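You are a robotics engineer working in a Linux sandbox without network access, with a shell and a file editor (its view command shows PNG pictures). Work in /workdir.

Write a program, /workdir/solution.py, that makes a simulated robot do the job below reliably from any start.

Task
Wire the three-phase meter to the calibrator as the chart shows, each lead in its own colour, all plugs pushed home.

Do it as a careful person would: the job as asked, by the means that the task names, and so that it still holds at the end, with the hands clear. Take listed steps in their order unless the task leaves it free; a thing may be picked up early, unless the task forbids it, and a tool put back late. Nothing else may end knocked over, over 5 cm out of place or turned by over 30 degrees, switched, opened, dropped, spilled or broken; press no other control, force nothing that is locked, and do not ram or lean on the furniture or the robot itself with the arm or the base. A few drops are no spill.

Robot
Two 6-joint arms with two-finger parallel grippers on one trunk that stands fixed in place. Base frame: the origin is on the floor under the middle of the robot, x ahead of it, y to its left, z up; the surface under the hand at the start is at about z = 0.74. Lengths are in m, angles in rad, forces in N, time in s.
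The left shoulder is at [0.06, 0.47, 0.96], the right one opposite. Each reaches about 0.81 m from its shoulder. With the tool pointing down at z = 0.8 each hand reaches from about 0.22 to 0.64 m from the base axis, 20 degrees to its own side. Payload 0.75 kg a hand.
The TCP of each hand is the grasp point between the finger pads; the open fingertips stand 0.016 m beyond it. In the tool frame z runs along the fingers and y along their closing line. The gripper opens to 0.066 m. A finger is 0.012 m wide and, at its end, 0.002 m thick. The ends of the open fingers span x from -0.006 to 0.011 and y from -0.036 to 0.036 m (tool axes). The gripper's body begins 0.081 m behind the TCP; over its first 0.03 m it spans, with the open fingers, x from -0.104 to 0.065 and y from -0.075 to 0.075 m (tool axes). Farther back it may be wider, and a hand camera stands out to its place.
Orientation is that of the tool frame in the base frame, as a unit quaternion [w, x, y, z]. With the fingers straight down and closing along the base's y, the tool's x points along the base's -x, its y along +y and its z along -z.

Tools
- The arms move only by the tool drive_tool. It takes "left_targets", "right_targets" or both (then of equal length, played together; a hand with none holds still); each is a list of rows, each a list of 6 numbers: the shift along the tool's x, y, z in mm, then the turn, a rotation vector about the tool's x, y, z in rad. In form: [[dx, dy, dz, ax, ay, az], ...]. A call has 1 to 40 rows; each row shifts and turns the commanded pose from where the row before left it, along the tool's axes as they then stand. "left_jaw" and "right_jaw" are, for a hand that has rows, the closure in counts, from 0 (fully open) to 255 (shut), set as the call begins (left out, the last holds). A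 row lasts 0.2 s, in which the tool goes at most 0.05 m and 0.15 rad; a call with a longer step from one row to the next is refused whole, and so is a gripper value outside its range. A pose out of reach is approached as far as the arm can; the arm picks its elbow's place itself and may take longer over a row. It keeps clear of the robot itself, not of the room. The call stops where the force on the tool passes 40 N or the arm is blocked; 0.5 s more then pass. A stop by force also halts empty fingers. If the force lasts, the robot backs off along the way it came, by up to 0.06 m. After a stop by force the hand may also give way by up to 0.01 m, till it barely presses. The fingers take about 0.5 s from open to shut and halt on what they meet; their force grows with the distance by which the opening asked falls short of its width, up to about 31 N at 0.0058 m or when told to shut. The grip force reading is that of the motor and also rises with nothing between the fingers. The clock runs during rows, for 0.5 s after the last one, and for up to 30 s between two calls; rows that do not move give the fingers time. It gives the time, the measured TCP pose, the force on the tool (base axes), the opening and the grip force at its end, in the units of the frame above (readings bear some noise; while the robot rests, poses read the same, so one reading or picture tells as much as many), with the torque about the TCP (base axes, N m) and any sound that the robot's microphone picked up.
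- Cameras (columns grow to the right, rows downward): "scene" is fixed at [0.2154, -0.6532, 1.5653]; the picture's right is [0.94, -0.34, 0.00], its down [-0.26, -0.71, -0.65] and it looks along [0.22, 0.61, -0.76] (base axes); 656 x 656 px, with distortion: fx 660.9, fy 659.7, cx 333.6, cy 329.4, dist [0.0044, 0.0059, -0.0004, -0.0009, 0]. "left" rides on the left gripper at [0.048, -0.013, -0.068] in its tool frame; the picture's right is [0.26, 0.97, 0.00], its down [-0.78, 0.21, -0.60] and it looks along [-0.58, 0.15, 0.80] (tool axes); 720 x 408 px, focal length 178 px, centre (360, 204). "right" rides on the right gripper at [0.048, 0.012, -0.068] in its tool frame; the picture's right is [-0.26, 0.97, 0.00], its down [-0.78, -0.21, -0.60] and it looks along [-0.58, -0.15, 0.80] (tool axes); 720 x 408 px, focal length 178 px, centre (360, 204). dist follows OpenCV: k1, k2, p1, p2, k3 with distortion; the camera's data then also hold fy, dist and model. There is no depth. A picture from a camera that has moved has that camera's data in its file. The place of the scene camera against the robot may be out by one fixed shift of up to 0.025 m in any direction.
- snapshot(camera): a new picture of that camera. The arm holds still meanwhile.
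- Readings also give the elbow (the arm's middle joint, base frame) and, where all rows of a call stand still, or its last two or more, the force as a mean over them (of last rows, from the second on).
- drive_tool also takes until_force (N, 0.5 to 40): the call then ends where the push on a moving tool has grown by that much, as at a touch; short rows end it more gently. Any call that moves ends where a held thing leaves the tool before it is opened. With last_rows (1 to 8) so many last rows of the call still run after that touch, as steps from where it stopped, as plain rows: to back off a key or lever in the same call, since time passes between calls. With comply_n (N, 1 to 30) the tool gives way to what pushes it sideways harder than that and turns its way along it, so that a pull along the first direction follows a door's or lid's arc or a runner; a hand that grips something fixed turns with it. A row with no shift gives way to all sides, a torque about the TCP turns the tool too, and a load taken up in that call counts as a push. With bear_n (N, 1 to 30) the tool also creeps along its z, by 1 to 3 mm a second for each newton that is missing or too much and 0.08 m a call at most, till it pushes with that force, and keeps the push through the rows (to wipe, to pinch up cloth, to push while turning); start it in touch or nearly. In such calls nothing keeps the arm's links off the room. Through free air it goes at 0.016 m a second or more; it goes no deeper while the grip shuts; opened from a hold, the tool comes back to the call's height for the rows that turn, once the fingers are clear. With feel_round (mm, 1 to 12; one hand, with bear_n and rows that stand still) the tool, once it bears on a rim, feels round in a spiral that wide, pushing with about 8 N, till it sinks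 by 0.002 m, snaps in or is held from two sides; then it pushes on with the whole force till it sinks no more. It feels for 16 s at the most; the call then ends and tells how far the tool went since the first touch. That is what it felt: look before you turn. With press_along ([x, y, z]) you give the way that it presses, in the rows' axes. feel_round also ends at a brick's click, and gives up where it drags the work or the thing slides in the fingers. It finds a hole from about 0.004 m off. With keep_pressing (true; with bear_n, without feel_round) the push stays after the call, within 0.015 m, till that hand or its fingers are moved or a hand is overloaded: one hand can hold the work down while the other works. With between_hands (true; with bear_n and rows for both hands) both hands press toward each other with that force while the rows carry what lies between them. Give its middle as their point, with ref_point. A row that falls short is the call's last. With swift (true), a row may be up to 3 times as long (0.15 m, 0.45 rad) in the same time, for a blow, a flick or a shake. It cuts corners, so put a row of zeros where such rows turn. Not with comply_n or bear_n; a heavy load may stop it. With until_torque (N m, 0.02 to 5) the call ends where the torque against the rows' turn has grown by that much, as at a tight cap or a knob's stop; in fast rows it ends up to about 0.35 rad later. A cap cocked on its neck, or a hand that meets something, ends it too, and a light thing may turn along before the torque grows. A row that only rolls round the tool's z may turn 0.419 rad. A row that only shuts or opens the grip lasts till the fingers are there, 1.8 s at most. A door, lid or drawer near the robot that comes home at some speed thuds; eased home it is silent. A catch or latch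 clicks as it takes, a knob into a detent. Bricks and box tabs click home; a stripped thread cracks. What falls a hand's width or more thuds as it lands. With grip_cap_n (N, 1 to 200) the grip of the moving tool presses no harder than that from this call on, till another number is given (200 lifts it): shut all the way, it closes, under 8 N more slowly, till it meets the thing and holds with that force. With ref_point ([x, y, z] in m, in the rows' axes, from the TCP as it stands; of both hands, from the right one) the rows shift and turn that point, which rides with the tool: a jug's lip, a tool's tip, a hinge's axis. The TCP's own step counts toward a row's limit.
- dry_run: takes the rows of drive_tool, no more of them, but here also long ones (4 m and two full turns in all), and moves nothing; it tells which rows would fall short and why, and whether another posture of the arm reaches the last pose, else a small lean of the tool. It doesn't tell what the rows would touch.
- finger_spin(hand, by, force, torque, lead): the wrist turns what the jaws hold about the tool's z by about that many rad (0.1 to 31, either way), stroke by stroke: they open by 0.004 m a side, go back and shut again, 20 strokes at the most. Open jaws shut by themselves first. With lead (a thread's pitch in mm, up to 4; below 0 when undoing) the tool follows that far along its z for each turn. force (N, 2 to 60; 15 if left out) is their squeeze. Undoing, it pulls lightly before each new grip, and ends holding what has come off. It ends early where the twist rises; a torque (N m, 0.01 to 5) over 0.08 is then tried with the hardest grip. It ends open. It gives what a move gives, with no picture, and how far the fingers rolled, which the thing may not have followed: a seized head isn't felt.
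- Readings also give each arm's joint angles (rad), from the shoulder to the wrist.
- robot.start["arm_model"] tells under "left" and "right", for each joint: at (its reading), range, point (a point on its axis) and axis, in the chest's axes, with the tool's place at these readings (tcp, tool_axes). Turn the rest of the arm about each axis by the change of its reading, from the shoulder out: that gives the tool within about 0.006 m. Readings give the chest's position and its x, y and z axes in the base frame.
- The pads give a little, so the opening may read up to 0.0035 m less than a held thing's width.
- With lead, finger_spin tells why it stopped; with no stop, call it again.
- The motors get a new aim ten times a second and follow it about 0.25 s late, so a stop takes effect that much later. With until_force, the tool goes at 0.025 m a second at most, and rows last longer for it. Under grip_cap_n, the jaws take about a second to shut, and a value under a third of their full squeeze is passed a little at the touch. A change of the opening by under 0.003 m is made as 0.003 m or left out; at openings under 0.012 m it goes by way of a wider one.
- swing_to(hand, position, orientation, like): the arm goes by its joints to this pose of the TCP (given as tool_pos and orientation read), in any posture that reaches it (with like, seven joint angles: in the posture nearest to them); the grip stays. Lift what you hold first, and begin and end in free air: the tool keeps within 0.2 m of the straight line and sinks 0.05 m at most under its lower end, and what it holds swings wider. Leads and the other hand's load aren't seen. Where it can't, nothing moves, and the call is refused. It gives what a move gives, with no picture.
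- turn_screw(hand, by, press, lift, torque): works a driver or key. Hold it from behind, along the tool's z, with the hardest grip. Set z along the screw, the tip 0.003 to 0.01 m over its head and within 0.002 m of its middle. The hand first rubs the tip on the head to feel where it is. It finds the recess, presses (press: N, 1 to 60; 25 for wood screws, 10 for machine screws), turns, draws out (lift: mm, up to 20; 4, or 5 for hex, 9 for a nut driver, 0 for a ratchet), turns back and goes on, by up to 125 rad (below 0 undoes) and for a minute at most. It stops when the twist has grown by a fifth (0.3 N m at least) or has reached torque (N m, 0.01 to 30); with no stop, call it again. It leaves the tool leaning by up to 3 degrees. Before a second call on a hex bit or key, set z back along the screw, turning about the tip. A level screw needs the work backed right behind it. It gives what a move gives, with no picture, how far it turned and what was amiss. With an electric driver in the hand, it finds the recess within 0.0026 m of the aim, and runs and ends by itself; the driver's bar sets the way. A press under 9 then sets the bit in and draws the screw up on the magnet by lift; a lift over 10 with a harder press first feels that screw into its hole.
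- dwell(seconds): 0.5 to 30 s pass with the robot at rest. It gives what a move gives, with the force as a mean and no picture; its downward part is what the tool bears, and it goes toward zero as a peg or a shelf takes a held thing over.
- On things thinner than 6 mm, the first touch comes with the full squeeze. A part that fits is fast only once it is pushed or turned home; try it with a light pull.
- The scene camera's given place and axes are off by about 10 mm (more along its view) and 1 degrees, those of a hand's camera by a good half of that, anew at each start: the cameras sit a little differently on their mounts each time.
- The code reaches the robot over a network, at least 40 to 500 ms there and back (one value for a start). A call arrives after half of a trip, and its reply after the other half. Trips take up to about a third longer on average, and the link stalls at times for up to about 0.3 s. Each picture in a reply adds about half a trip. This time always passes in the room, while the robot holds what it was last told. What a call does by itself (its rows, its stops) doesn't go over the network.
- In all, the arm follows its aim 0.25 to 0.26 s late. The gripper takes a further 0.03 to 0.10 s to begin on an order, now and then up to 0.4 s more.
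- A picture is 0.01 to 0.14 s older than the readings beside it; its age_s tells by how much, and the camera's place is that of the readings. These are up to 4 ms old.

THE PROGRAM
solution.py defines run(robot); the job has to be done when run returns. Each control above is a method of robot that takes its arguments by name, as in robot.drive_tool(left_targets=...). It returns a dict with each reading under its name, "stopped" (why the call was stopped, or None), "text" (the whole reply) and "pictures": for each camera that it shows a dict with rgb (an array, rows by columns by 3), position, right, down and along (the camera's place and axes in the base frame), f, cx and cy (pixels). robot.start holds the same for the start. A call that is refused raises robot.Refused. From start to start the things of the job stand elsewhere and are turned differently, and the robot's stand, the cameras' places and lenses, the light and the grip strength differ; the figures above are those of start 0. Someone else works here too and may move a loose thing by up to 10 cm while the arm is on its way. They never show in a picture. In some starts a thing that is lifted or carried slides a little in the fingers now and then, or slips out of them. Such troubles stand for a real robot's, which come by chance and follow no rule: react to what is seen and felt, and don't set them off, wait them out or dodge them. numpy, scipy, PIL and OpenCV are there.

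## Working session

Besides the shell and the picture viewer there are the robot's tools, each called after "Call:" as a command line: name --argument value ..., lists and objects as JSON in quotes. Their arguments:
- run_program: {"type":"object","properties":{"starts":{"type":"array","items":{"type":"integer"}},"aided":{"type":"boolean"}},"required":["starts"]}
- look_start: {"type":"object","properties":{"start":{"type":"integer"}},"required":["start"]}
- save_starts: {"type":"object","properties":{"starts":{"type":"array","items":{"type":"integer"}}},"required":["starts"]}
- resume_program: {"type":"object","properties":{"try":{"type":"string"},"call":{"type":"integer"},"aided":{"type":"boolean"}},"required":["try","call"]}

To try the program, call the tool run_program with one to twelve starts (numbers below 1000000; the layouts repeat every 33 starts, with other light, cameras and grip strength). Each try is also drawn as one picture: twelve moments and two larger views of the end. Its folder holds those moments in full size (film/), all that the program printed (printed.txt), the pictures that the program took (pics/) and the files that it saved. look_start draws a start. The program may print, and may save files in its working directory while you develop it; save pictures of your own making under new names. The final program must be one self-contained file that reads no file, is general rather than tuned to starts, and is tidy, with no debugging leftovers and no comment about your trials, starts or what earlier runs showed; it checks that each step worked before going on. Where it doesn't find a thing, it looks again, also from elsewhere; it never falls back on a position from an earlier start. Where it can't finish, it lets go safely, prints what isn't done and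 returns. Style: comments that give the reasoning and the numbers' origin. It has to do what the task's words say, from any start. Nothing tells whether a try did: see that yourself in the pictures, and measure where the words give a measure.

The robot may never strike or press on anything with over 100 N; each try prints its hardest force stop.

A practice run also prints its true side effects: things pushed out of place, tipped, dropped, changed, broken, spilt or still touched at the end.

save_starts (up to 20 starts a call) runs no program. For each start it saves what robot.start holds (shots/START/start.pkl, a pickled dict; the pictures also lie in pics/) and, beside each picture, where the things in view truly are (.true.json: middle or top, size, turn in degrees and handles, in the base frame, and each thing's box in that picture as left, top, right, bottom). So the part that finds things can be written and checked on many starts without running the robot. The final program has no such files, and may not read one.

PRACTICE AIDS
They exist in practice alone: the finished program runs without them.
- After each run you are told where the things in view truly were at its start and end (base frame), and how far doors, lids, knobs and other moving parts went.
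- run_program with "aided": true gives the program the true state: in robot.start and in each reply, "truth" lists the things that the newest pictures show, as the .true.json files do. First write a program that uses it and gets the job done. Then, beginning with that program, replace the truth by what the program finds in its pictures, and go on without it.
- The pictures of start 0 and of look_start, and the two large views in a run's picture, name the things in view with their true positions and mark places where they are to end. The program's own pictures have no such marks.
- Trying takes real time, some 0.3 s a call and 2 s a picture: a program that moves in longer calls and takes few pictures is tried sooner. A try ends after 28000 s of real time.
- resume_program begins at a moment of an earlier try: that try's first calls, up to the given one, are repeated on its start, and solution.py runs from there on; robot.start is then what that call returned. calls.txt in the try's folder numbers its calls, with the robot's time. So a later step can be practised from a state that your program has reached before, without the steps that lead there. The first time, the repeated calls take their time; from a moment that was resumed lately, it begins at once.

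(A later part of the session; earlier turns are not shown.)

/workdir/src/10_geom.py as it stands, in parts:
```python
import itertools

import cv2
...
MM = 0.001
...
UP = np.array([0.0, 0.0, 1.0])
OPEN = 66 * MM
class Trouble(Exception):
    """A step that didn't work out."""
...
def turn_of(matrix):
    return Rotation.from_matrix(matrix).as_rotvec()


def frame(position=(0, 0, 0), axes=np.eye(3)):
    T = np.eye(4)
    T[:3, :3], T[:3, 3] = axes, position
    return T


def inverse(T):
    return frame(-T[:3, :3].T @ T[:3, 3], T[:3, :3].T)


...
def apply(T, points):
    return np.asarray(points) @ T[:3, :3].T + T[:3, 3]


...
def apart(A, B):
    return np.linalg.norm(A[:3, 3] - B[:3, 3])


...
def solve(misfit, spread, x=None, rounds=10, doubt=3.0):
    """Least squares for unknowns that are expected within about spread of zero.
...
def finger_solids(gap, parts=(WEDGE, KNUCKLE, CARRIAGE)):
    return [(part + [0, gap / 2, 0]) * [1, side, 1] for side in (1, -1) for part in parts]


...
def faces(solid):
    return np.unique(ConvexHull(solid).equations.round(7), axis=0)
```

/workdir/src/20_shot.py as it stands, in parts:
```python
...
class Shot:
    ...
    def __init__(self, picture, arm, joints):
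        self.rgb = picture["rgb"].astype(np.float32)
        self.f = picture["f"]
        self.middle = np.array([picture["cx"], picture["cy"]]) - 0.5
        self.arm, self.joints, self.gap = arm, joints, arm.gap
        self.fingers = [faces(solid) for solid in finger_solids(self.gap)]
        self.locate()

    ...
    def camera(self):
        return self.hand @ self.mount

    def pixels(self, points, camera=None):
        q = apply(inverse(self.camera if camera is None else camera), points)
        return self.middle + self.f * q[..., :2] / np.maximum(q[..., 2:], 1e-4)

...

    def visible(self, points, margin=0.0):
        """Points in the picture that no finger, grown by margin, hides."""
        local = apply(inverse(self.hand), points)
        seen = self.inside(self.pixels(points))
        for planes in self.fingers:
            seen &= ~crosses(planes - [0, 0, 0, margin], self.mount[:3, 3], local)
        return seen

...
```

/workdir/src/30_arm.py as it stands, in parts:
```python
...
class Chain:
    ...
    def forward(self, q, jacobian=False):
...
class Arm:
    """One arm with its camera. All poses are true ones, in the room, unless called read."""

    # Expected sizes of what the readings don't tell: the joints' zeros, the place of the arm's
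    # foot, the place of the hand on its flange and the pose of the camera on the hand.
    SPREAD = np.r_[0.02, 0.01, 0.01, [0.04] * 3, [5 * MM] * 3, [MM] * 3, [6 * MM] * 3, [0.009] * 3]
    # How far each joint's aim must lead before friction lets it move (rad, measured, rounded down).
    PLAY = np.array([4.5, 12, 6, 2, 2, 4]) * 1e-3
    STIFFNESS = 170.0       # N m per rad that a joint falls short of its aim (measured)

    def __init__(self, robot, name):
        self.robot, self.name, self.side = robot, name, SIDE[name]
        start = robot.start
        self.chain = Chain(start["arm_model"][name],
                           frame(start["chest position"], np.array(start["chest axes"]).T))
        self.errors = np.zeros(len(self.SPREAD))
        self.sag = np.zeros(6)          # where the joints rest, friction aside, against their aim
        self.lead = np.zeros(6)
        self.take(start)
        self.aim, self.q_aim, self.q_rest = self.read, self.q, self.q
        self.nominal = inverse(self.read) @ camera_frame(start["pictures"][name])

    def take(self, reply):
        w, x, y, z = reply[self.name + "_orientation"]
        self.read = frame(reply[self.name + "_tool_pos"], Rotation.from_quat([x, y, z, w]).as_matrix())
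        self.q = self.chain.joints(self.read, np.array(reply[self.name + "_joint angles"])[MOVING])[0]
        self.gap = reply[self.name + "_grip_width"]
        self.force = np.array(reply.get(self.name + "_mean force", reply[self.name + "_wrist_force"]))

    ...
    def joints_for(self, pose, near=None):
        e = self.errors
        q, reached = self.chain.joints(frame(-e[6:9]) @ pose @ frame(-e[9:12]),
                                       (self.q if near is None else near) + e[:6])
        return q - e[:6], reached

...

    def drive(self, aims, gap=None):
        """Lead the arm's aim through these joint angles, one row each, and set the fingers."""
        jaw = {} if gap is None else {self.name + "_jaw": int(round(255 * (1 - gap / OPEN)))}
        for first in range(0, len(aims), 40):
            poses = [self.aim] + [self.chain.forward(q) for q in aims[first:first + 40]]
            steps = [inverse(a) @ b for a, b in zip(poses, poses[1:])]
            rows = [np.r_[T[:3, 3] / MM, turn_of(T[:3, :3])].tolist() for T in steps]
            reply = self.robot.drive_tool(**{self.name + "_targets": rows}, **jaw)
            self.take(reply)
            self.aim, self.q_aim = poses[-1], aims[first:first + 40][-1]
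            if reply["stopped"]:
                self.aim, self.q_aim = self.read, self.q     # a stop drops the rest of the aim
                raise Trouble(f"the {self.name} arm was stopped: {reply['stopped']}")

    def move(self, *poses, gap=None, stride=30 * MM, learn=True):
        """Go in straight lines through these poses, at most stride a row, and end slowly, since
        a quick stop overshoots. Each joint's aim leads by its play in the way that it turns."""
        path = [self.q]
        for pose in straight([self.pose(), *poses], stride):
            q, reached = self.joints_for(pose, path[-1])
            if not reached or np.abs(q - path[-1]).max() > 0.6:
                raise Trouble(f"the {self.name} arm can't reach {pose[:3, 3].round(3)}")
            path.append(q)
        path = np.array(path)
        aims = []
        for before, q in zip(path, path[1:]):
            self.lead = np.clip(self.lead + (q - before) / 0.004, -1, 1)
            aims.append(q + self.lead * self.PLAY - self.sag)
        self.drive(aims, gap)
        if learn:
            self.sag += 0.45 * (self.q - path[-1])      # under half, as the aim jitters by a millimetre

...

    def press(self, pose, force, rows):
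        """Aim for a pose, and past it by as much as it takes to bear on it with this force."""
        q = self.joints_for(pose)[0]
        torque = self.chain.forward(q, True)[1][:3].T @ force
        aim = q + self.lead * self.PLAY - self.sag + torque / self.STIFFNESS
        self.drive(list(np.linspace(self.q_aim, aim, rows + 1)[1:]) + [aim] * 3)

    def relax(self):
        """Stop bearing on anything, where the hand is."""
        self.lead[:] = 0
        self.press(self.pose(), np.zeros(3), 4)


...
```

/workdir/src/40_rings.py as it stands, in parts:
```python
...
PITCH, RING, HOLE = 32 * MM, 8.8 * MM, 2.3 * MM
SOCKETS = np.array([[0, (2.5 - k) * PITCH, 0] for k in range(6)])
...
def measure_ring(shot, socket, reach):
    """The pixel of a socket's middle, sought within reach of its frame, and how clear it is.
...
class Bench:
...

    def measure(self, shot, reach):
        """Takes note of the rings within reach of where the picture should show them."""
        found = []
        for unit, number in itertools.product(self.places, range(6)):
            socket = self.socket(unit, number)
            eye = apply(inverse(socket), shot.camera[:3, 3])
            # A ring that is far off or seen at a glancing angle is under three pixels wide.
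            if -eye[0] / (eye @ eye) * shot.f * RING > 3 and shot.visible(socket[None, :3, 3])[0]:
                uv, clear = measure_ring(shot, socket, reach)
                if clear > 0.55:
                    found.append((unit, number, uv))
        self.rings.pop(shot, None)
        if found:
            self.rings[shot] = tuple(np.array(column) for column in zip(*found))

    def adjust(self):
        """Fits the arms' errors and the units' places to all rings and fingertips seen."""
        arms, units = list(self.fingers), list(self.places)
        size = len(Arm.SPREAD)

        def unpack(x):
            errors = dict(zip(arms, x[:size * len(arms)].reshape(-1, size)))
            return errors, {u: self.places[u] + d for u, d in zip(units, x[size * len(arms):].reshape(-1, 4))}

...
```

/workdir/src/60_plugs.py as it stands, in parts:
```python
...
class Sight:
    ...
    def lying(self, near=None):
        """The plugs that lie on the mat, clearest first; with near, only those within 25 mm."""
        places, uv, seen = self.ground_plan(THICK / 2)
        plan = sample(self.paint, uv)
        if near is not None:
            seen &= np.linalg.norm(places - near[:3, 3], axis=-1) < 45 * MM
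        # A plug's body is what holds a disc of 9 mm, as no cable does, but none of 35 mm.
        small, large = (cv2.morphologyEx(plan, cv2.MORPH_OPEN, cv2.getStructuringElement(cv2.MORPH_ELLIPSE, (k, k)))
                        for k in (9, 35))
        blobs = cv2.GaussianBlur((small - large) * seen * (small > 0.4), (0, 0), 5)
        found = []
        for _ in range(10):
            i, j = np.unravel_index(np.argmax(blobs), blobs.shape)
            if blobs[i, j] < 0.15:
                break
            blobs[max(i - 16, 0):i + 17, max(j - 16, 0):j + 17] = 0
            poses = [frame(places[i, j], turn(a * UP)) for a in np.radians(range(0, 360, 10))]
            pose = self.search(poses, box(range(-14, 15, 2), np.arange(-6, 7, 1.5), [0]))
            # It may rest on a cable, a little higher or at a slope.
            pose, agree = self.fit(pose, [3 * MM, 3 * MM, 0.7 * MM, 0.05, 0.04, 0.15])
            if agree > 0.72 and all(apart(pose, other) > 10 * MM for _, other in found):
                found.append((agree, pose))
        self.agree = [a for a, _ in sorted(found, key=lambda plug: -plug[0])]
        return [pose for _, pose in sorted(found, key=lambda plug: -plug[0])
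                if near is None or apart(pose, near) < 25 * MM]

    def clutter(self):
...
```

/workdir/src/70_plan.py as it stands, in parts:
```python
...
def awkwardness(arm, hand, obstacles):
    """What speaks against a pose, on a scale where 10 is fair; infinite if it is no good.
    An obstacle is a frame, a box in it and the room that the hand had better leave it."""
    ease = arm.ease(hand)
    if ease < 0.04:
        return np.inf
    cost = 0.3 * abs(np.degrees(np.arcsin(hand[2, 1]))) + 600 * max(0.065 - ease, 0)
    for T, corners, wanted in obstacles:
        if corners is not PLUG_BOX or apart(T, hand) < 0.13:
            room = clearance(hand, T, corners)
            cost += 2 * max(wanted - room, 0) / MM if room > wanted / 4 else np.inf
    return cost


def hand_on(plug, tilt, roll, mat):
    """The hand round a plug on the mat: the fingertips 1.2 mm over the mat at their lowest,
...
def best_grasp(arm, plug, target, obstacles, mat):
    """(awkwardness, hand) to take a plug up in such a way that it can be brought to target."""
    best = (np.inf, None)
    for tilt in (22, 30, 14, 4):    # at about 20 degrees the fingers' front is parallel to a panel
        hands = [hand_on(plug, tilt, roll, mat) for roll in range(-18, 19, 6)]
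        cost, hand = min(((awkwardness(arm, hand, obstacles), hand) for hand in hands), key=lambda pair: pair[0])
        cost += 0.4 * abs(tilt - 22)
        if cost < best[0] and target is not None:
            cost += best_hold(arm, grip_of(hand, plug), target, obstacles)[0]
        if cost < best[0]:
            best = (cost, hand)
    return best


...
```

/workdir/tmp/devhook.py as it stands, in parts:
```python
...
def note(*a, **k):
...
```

View /workdir/start0/pics/000_scene.png

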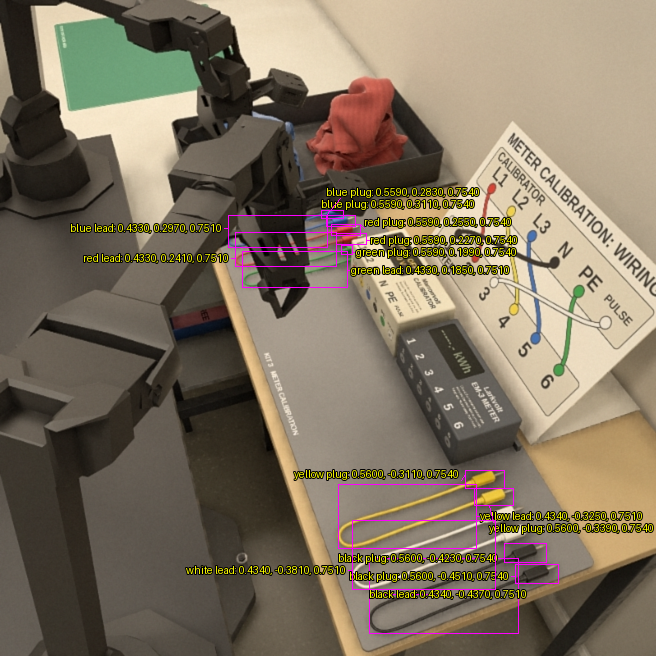

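```bash
cd /workdir; cp -r src tmp/src_ctx4; python - <<'EOF'
import re
def sub(path, old, new):
    s=open(path).read(); assert s.count(old)==1,(path,old,s.count(old)); open(path,'w').write(s.replace(old,new))

sub('src/10_geom.py','import itertools\n','import copy\nimport itertools\n')

# ---- shot: further things that hide
sub('src/20_shot.py','self.fingers = [faces(solid) for solid in finger_solids(self.gap)]','self.screens = [faces(solid) for solid in finger_solids(self.gap)]')
sub('src/20_shot.py','for planes in self.fingers:','for planes in self.screens:')
sub('src/20_shot.py','''    def visible(self, points, margin=0.0):
        """Points in the picture that no finger, grown by margin, hides."""''','''    def behind(self, solids):
        """The same picture, with these convex solids known to hide things as the fingers do."""
        shot = copy.copy(self)
        shot.screens = self.screens + [faces(apply(inverse(self.hand), solid)) for solid in solids]
        return shot

    def visible(self, points, margin=0.0):
        """Points in the picture that no finger or other screen, grown by margin, hides."""''')

# ---- arm
sub('src/30_arm.py','''    STIFFNESS = 170.0       # N m per rad that a joint falls short of its aim (measured)
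''','''    # N m per rad that each joint falls short of its aim (measured).
    STIFFNESS = np.array([77.0, 230, 230, 55, 90, 30])
''')
sub('src/30_arm.py','''        self.lead = np.zeros(6)
        self.take(start)''','''        self.lead = np.zeros(6)
        self.snapped = False            # whether a plug was heard to snap home
        self.take(start)''')
sub('src/30_arm.py','''    def take(self, reply):
''','''    def take(self, reply):
        self.snapped |= "snap" in reply["text"].partition("heard")[2]
''')
s=open('src/30_arm.py').read()
a=s.index('    def drive(self'); b=s.index('    def move(self')
s=s[:a]+'''    def drive(self, aims, gap=None):
        """Lead the arm's aim through these joint angles, one row each, and set the fingers."""
        jaw = {} if gap is None else {self.name + "_jaw": int(round(255 * (1 - gap / OPEN)))}
        rows = []
        for q in aims:
            step = inverse(self.aim) @ self.chain.forward(q)
            # A row may go 0.05 m and 0.15 rad at most.
            parts = 1 + int(max(np.linalg.norm(step[:3, 3]) / 0.045, np.linalg.norm(turn_of(step[:3, :3])) / 0.135))
            for self.q_aim in np.linspace(self.q_aim, q, parts + 1)[1:]:
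                step = inverse(self.aim) @ self.chain.forward(self.q_aim)
                rows.append(np.r_[step[:3, 3] / MM, turn_of(step[:3, :3])].tolist())
                self.aim = self.chain.forward(self.q_aim)
        for first in range(0, len(rows), 40):
            reply = self.robot.drive_tool(**{self.name + "_targets": rows[first:first + 40]}, **jaw)
            self.take(reply)
            if reply["stopped"]:
                self.aim, self.q_aim = self.read, self.q     # a stop drops the rest of the aim
                raise Trouble(f"the {self.name} arm was stopped: {reply['stopped']}")

'''+s[b:]
a=s.index('    def press(self'); b=s.index('    def relax(self')
s=s[:a]+'''    def press(self, pose, force, rows, sway=()):
        """Aim for a pose, and past it by as much as it takes to bear on it with this force;
        then, bearing on, sway through some poses near it."""
        q = self.joints_for(pose)[0]
        torque = self.chain.forward(q, True)[1][:3].T @ force
        past = self.lead * self.PLAY - self.sag + torque / self.STIFFNESS
        self.drive([*np.linspace(self.q_aim, q + past, rows + 1)[1:],
                    *(self.joints_for(other, q)[0] + past for other in sway), *[q + past] * 3])

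    def sparing(self, force):
        """This level force, with as much across it as keeps the first joint within the 8.6 N m
        that it gives before the arm counts as blocked."""
        lever = self.chain.forward(self.q, True)[1][:3, 0]
        across = np.cross(UP, force)
        excess = lever @ force - np.clip(lever @ force, -8.6, 8.6)
        return force - across * excess / (lever @ across) if excess else force

'''+s[b:]
open('src/30_arm.py','w').write(s)

# ---- rings: tracking
s=open('src/40_rings.py').read()
a=s.index('    def measure(self'); b=s.index('    def adjust(self')
s=s[:a]+'''    def rings_in(self, shot, reach):
        """Units, socket numbers and pixels of the rings within reach of where they should show."""
        found = []
        for unit, number in itertools.product(self.places, range(6)):
            socket = self.socket(unit, number)
            eye = apply(inverse(socket), shot.camera[:3, 3])
            # A ring that is far off or seen at a glancing angle is under three pixels wide.
            if -eye[0] / (eye @ eye) * shot.f * RING > 3 and shot.visible(socket[None, :3, 3] - [MM, 0, 0])[0]:
                uv, clear = measure_ring(shot, socket, reach)
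                if clear > 0.55:
                    found.append((unit, number, uv))
        return tuple(np.array(column) for column in zip(*found))

    def measure(self, shot, reach):
        """Takes note of a picture's rings for the next adjustment."""
        self.rings[shot] = self.rings_in(shot, reach)
        if not self.rings[shot]:
            del self.rings[shot]

    def track(self, shot, unit):
        """Follows a unit that has slid a little; returns how many of its free rings were seen."""
        rings = [(number, uv) for seen, number, uv in zip(*self.rings_in(shot, 8 * MM)) if seen == unit]
        if not rings:
            return 0
        numbers, uv = (np.array(column) for column in zip(*rings))

        def misfit(d):
            return shot.pixels(apply(self.unit(unit, self.places[unit] + d), SOCKETS[numbers])) - uv

        d = solve(lambda d: misfit(d).ravel() / 0.4, [2 * MM, 2 * MM, 0.05 * MM, 0.015])
        agree = (np.abs(misfit(d)).max(1) < 1).sum()
        note("track", unit, numbers, d * 1000, np.abs(misfit(d)).max(1))
        if agree > len(rings) / 2:
            self.places[unit] = self.places[unit] + d
        return agree

'''+s[b:]
open('src/40_rings.py','w').write(s)

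# ---- plugs
sub('src/60_plugs.py','''        """The plugs that lie on the mat, clearest first; with near, only those within 25 mm."""''',
'''        """(agreement, pose) of the plugs that lie on the mat, clearest first; with near, only
        of those within 25 mm of it."""''')
sub('src/60_plugs.py','''        self.agree = [a for a, _ in sorted(found, key=lambda plug: -plug[0])]
        return [pose for _, pose in sorted(found, key=lambda plug: -plug[0])
                if near is None or apart(pose, near) < 25 * MM]
''','''        return [(agree, pose) for agree, pose in sorted(found, key=lambda plug: -plug[0])
                if near is None or apart(pose, near) < 25 * MM]
''')

# ---- plan
sub('src/70_plan.py','''    An obstacle is a frame, a box in it and the room that the hand had better leave it."""''',
'''    An obstacle is a frame, a box in it, and the room that the hand had better and must leave it."""''')
sub('src/70_plan.py','for T, corners, wanted in obstacles:','for T, corners, wanted, least in obstacles:')
sub('src/70_plan.py','if room > wanted / 4 else np.inf','if room > least else np.inf')
sub('src/70_plan.py','''        hands = [hand_on(plug, tilt, roll, mat) for roll in range(-18, 19, 6)]
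        cost, hand = min(((awkwardness(arm, hand, obstacles), hand) for hand in hands), key=lambda pair: pair[0])
        cost += 0.4 * abs(tilt - 22)
''','''        hands = [(abs(aside), hand_on(plug @ frame((0, aside * MM, 0)), tilt, roll, mat))
                 for roll in range(-18, 19, 6) for aside in asides]
        cost, hand = min(((awkwardness(arm, hand, obstacles) + 2 * aside, hand) for aside, hand in hands),
                         key=lambda pair: pair[0])
        cost += 0.4 * abs(tilt - 22)
''')
sub('src/70_plan.py','''    best = (np.inf, None)
    for tilt in (22, 30, 14, 4):''','''    best = (np.inf, None)
    # In a narrow place one finger comes down nearer to the plug.
    asides = (0, -2.5, 2.5) if any(apart(T, plug) < 26 * MM for T, *_ in obstacles) else (0,)
    for tilt in (22, 30, 14, 4):''')
EOF
grep -h "TEXT" runs/025_start0/note.txt | sort | uniq -c | sort -rn | cut -c1-200 | head -5; grep -h "TEXT" runs/015_start*/note.txt | cut -d' ' -f3- | sort | uniq -c | sort -rn | cut -c1-200| head; grep -v "glide\|TEXT" runs/015_start5/note.txt | cut -c1-210 | head -70
```

```text
      1 242 419s TEXT ['heard: snap']
      1 227 401s TEXT ['heard: pop']
      1 224 395s TEXT ['heard: snap']
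      1 213 380s TEXT ['heard: pop']
      1 210 374s TEXT ['heard: snap']
    120 TEXT ['head pan, tilt: [0.075, 0.908]']
     68 TEXT ['head pan, tilt: [-0.134, 0.789]']
     67 TEXT ['stops so far: 1']
     65 TEXT ['head pan, tilt: [-0.134, 0.789]', 'stops so far: 1']
     54 TEXT ['head pan, tilt: [0.052, 0.7]']
      2 TEXT ['head pan, tilt: [0.075, 0.908]', 'stops so far: 1']
      2 TEXT ['head pan, tilt: [-0.134, 0.789]', 'heard: snap', 'stops so far: 1']
      1 TEXT ['stops so far: 1', 'stopped in row 5 (left hand): the arm was blocked; the commanded pose is now the measured one']
      1 TEXT ['head pan, tilt: [0.075, 0.908]', 'stops so far: 1', 'stopped in row 5 (left hand): the arm was blocked; the commanded pose is now the measured one']
      1 TEXT ['head pan, tilt: [-0.134, 0.789]', 'stops so far: 1', 'stopped in row 5 (left hand): the arm was blocked; the commanded pose is now the measured one']
25 38s calibrated right 68 [0.09 0.27] [ -0.12  -5.13   3.66 -19.22 -15.28  31.92   0.05   0.02   0.02  -0.25   0.03  -0.62  -7.26  -5.24   5.55   4.2    2.77   9.69]
50 81s calibrated left 66 [0.08 0.26] [ -9.58  -5.85  -0.57  22.47  12.06 -36.2    1.17   0.48  -0.09   0.12  -0.51   1.73  -0.13   0.16   9.75  -9.85  19.36  -3.65]
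52 86s chart {'red': (0, 1), 'yellow': (1, 3), 'blue': (2, 4), 'black': (3, 0), 'green': (4, 5), 'white': (5, 2)}
54 88s chart {'red': (0, 1), 'yellow': (1, 3), 'blue': (2, 4), 'black': (3, 0), 'green': (4, 5), 'white': (5, 2)}
63 111s order ['green', 'red', 'blue', 'black', 'yellow', 'white'] [2, 2, 2, 2, 2, 3]
63 111s checkpoint
66 120s found green <557.5 299.5 756.8 | -0.3 -0.4 0.2> <557.7 271.4 756.7 | 0.9 0.5 -0.2>
66 120s step green 1 [(2, np.True_, np.float64(0.19322410328510475)), (1, np.False_, np.float64(0.45834951373648214))] left
68 126s spot <405.9 30.0 756.8 | 0.0 0.0 0.0> 13.6 0
71 138s close green <557.5 271.1 756.9 | -0.3 -0.0 -0.1> <-0.2 -0.2 0.2 | -1.2 -0.5 0.1>
76 145s down [-1.29  0.46 -0.82] [-2.9  1.3  1.4] tilt/roll [-13.69 -12.  ] 9.805
77 146s shut 0.012 <2.7 0.0 16.1 | -0.0 -165.7 -0.0>
80 154s in hand green <2.0 0.4 -1.1 | 1.2 -2.8 -0.1> 1 0.012
82 157s laid green <408.1 28.0 758.9 | -0.4 -0.5 -0.3> [-1.  -0.7  0.7]
84 161s checkpoint
88 168s found green <533.1 278.3 756.7 | -4.2 -0.3 40.4> <417.6 21.7 756.3 | 5.0 -1.2 -32.1>
88 168s step green 0 [(0, np.False_, np.float64(0.1160401061068384)), (2, np.False_, np.float64(0.43524356682794646))] left
91 175s close green <533.0 278.1 756.2 | -1.6 0.1 41.0> <-0.2 -0.1 -0.5 | 2.5 -0.6 0.6>
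95 181s down [ 0.26  0.59 -0.15] [-2.4  0.9  1.5] tilt/roll [-13.69 -12.  ] 17.31
96 183s shut 0.0119 <1.4 0.0 16.0 | -0.0 -165.4 -0.0>
99 189s in hand green <2.0 0.2 -0.3 | 0.7 -6.1 -0.1> 0.988 0.0118
105 198s enter <-8.3 -0.0 -0.6 | 0.1 0.4 0.0> [-8.74  5.93  1.03] tilt/roll [-8.44 -0.7 ] 5.128
106 201s push <-2.7 -0.2 -0.6 | 0.2 1.1 0.1> [-21.81   9.94  -1.98] [20.8   0.09  0.  ]
107 203s push <-2.5 -0.1 -0.7 | 0.2 1.1 0.2> [-18.88   2.54   2.94] [24.15  8.13 -1.58]
108 205s push <-2.3 -0.1 -0.6 | 0.2 1.1 0.1> [-23.69   3.89  -1.25] [29.85 10.26  0.77]
109 207s push <-2.1 -0.3 -0.5 | 0.1 1.1 0.2> [-19.37  -1.62   1.04] [31.7  13.46 -0.23]
110 209s relaxed <-2.4 -0.7 -0.5 | 0.1 1.2 0.2> [-0.85  0.03  1.7 ]
114 214s seated green 0 <-3.7 -0.3 -0.1 | 3.3 -0.6 0.2> 0.9101
114 214s checkpoint
116 217s found green <419.4 21.4 756.5 | 5.3 -1.4 -30.5>
116 217s step green 1 [(0, False, np.float64(0.24207603393258526))] right
120 228s close green <420.5 20.9 755.8 | 4.2 0.6 -30.4> <1.2 0.0 -0.6 | -1.5 1.6 0.0>
124 233s down [0.87 0.99 0.39] [-3.4 -5.2  1.2] tilt/roll [-21.5  12. ] 4.778
125 235s shut 0.0119 <0.6 -0.0 16.7 | -0.0 -156.3 -0.0>
128 240s in hand green <2.7 -0.3 -0.6 | -0.1 -5.7 -0.9> 0.963 0.0119
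134 249s enter <-7.3 -0.0 -1.4 | -0.0 0.4 -0.2> [-5.69 -3.23 -0.38] tilt/roll [-17.99   0.17] 0.05078
135 252s push <0.1 0.3 0.0 | -0.0 0.5 -0.4> [-19.59  -6.92  -2.69] [20.8   0.07  0.  ]
136 254s push <0.9 0.1 0.2 | 0.2 0.7 -0.6> [-18.31  -2.41  -0.79] [25.93 -5.4  -2.15]
137 256s push <1.2 0.2 0.1 | 0.4 0.7 -0.6> [-22.91  -3.19  -0.83] [32.08 -7.26 -2.78]
138 258s push <1.4 0.4 -0.2 | 0.4 0.7 -0.6> [-22.44  -0.86   0.2 ] [34.55 -9.74 -3.45]
139 260s relaxed <0.8 -0.3 -0.4 | 0.1 0.8 -0.6> [-2.22 -1.63 -4.32]
143 266s seated green 1 <-2.5 0.1 0.1 | -1.9 -0.9 -0.4> 0.64
143 266s checkpoint
146 273s found red <557.5 356.0 756.6 | 2.4 0.6 0.7> <557.6 327.7 756.6 | 0.2 -0.1 0.2>
146 273s step red 1 [(2, np.True_, np.float64(0.12667954976964474)), (2, np.False_, np.float64(0.3875542239347708))] left
149 279s close red <557.8 327.6 756.2 | 2.7 0.1 0.4> <0.2 -0.1 -0.4 | 2.6 0.2 0.3>
153 285s down [-1.11  0.78 -0.22] [-2.4  0.5  1.3] tilt/roll [-22.   0.] 12.33
154 287s shut 0.0118 <2.2 -0.0 13.8 | -0.0 -157.6 -0.0>
157 296s in hand red <1.3 0.1 -0.4 | 0.4 -2.1 -0.5> 1 0.0118
163 305s enter <-7.1 -0.4 0.2 | -23.8 0.4 -0.3> [-9.81  8.84  3.  ] tilt/roll [-18.23 -24.4 ] 7.321
164 308s push <-1.6 -0.4 0.3 | -23.6 0.8 -0.2> [-20.07  11.47   0.85] [20.8   0.07  0.  ]
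165 309s push <-1.4 -0.5 0.3 | -23.8 0.9 0.3> [-20.73   3.91   1.5 ] [25.54  9.31  0.68]
166 311s push <-1.2 -0.4 0.3 | -23.7 0.9 0.0> [-23.92   4.76  -0.22] [29.76 12.51  1.88]
167 313s TROUBLE the left arm was stopped: stopped in row 5 (left hand): the arm was blocked; the commanded pose is now the measured one
167 313s checkpoint
```

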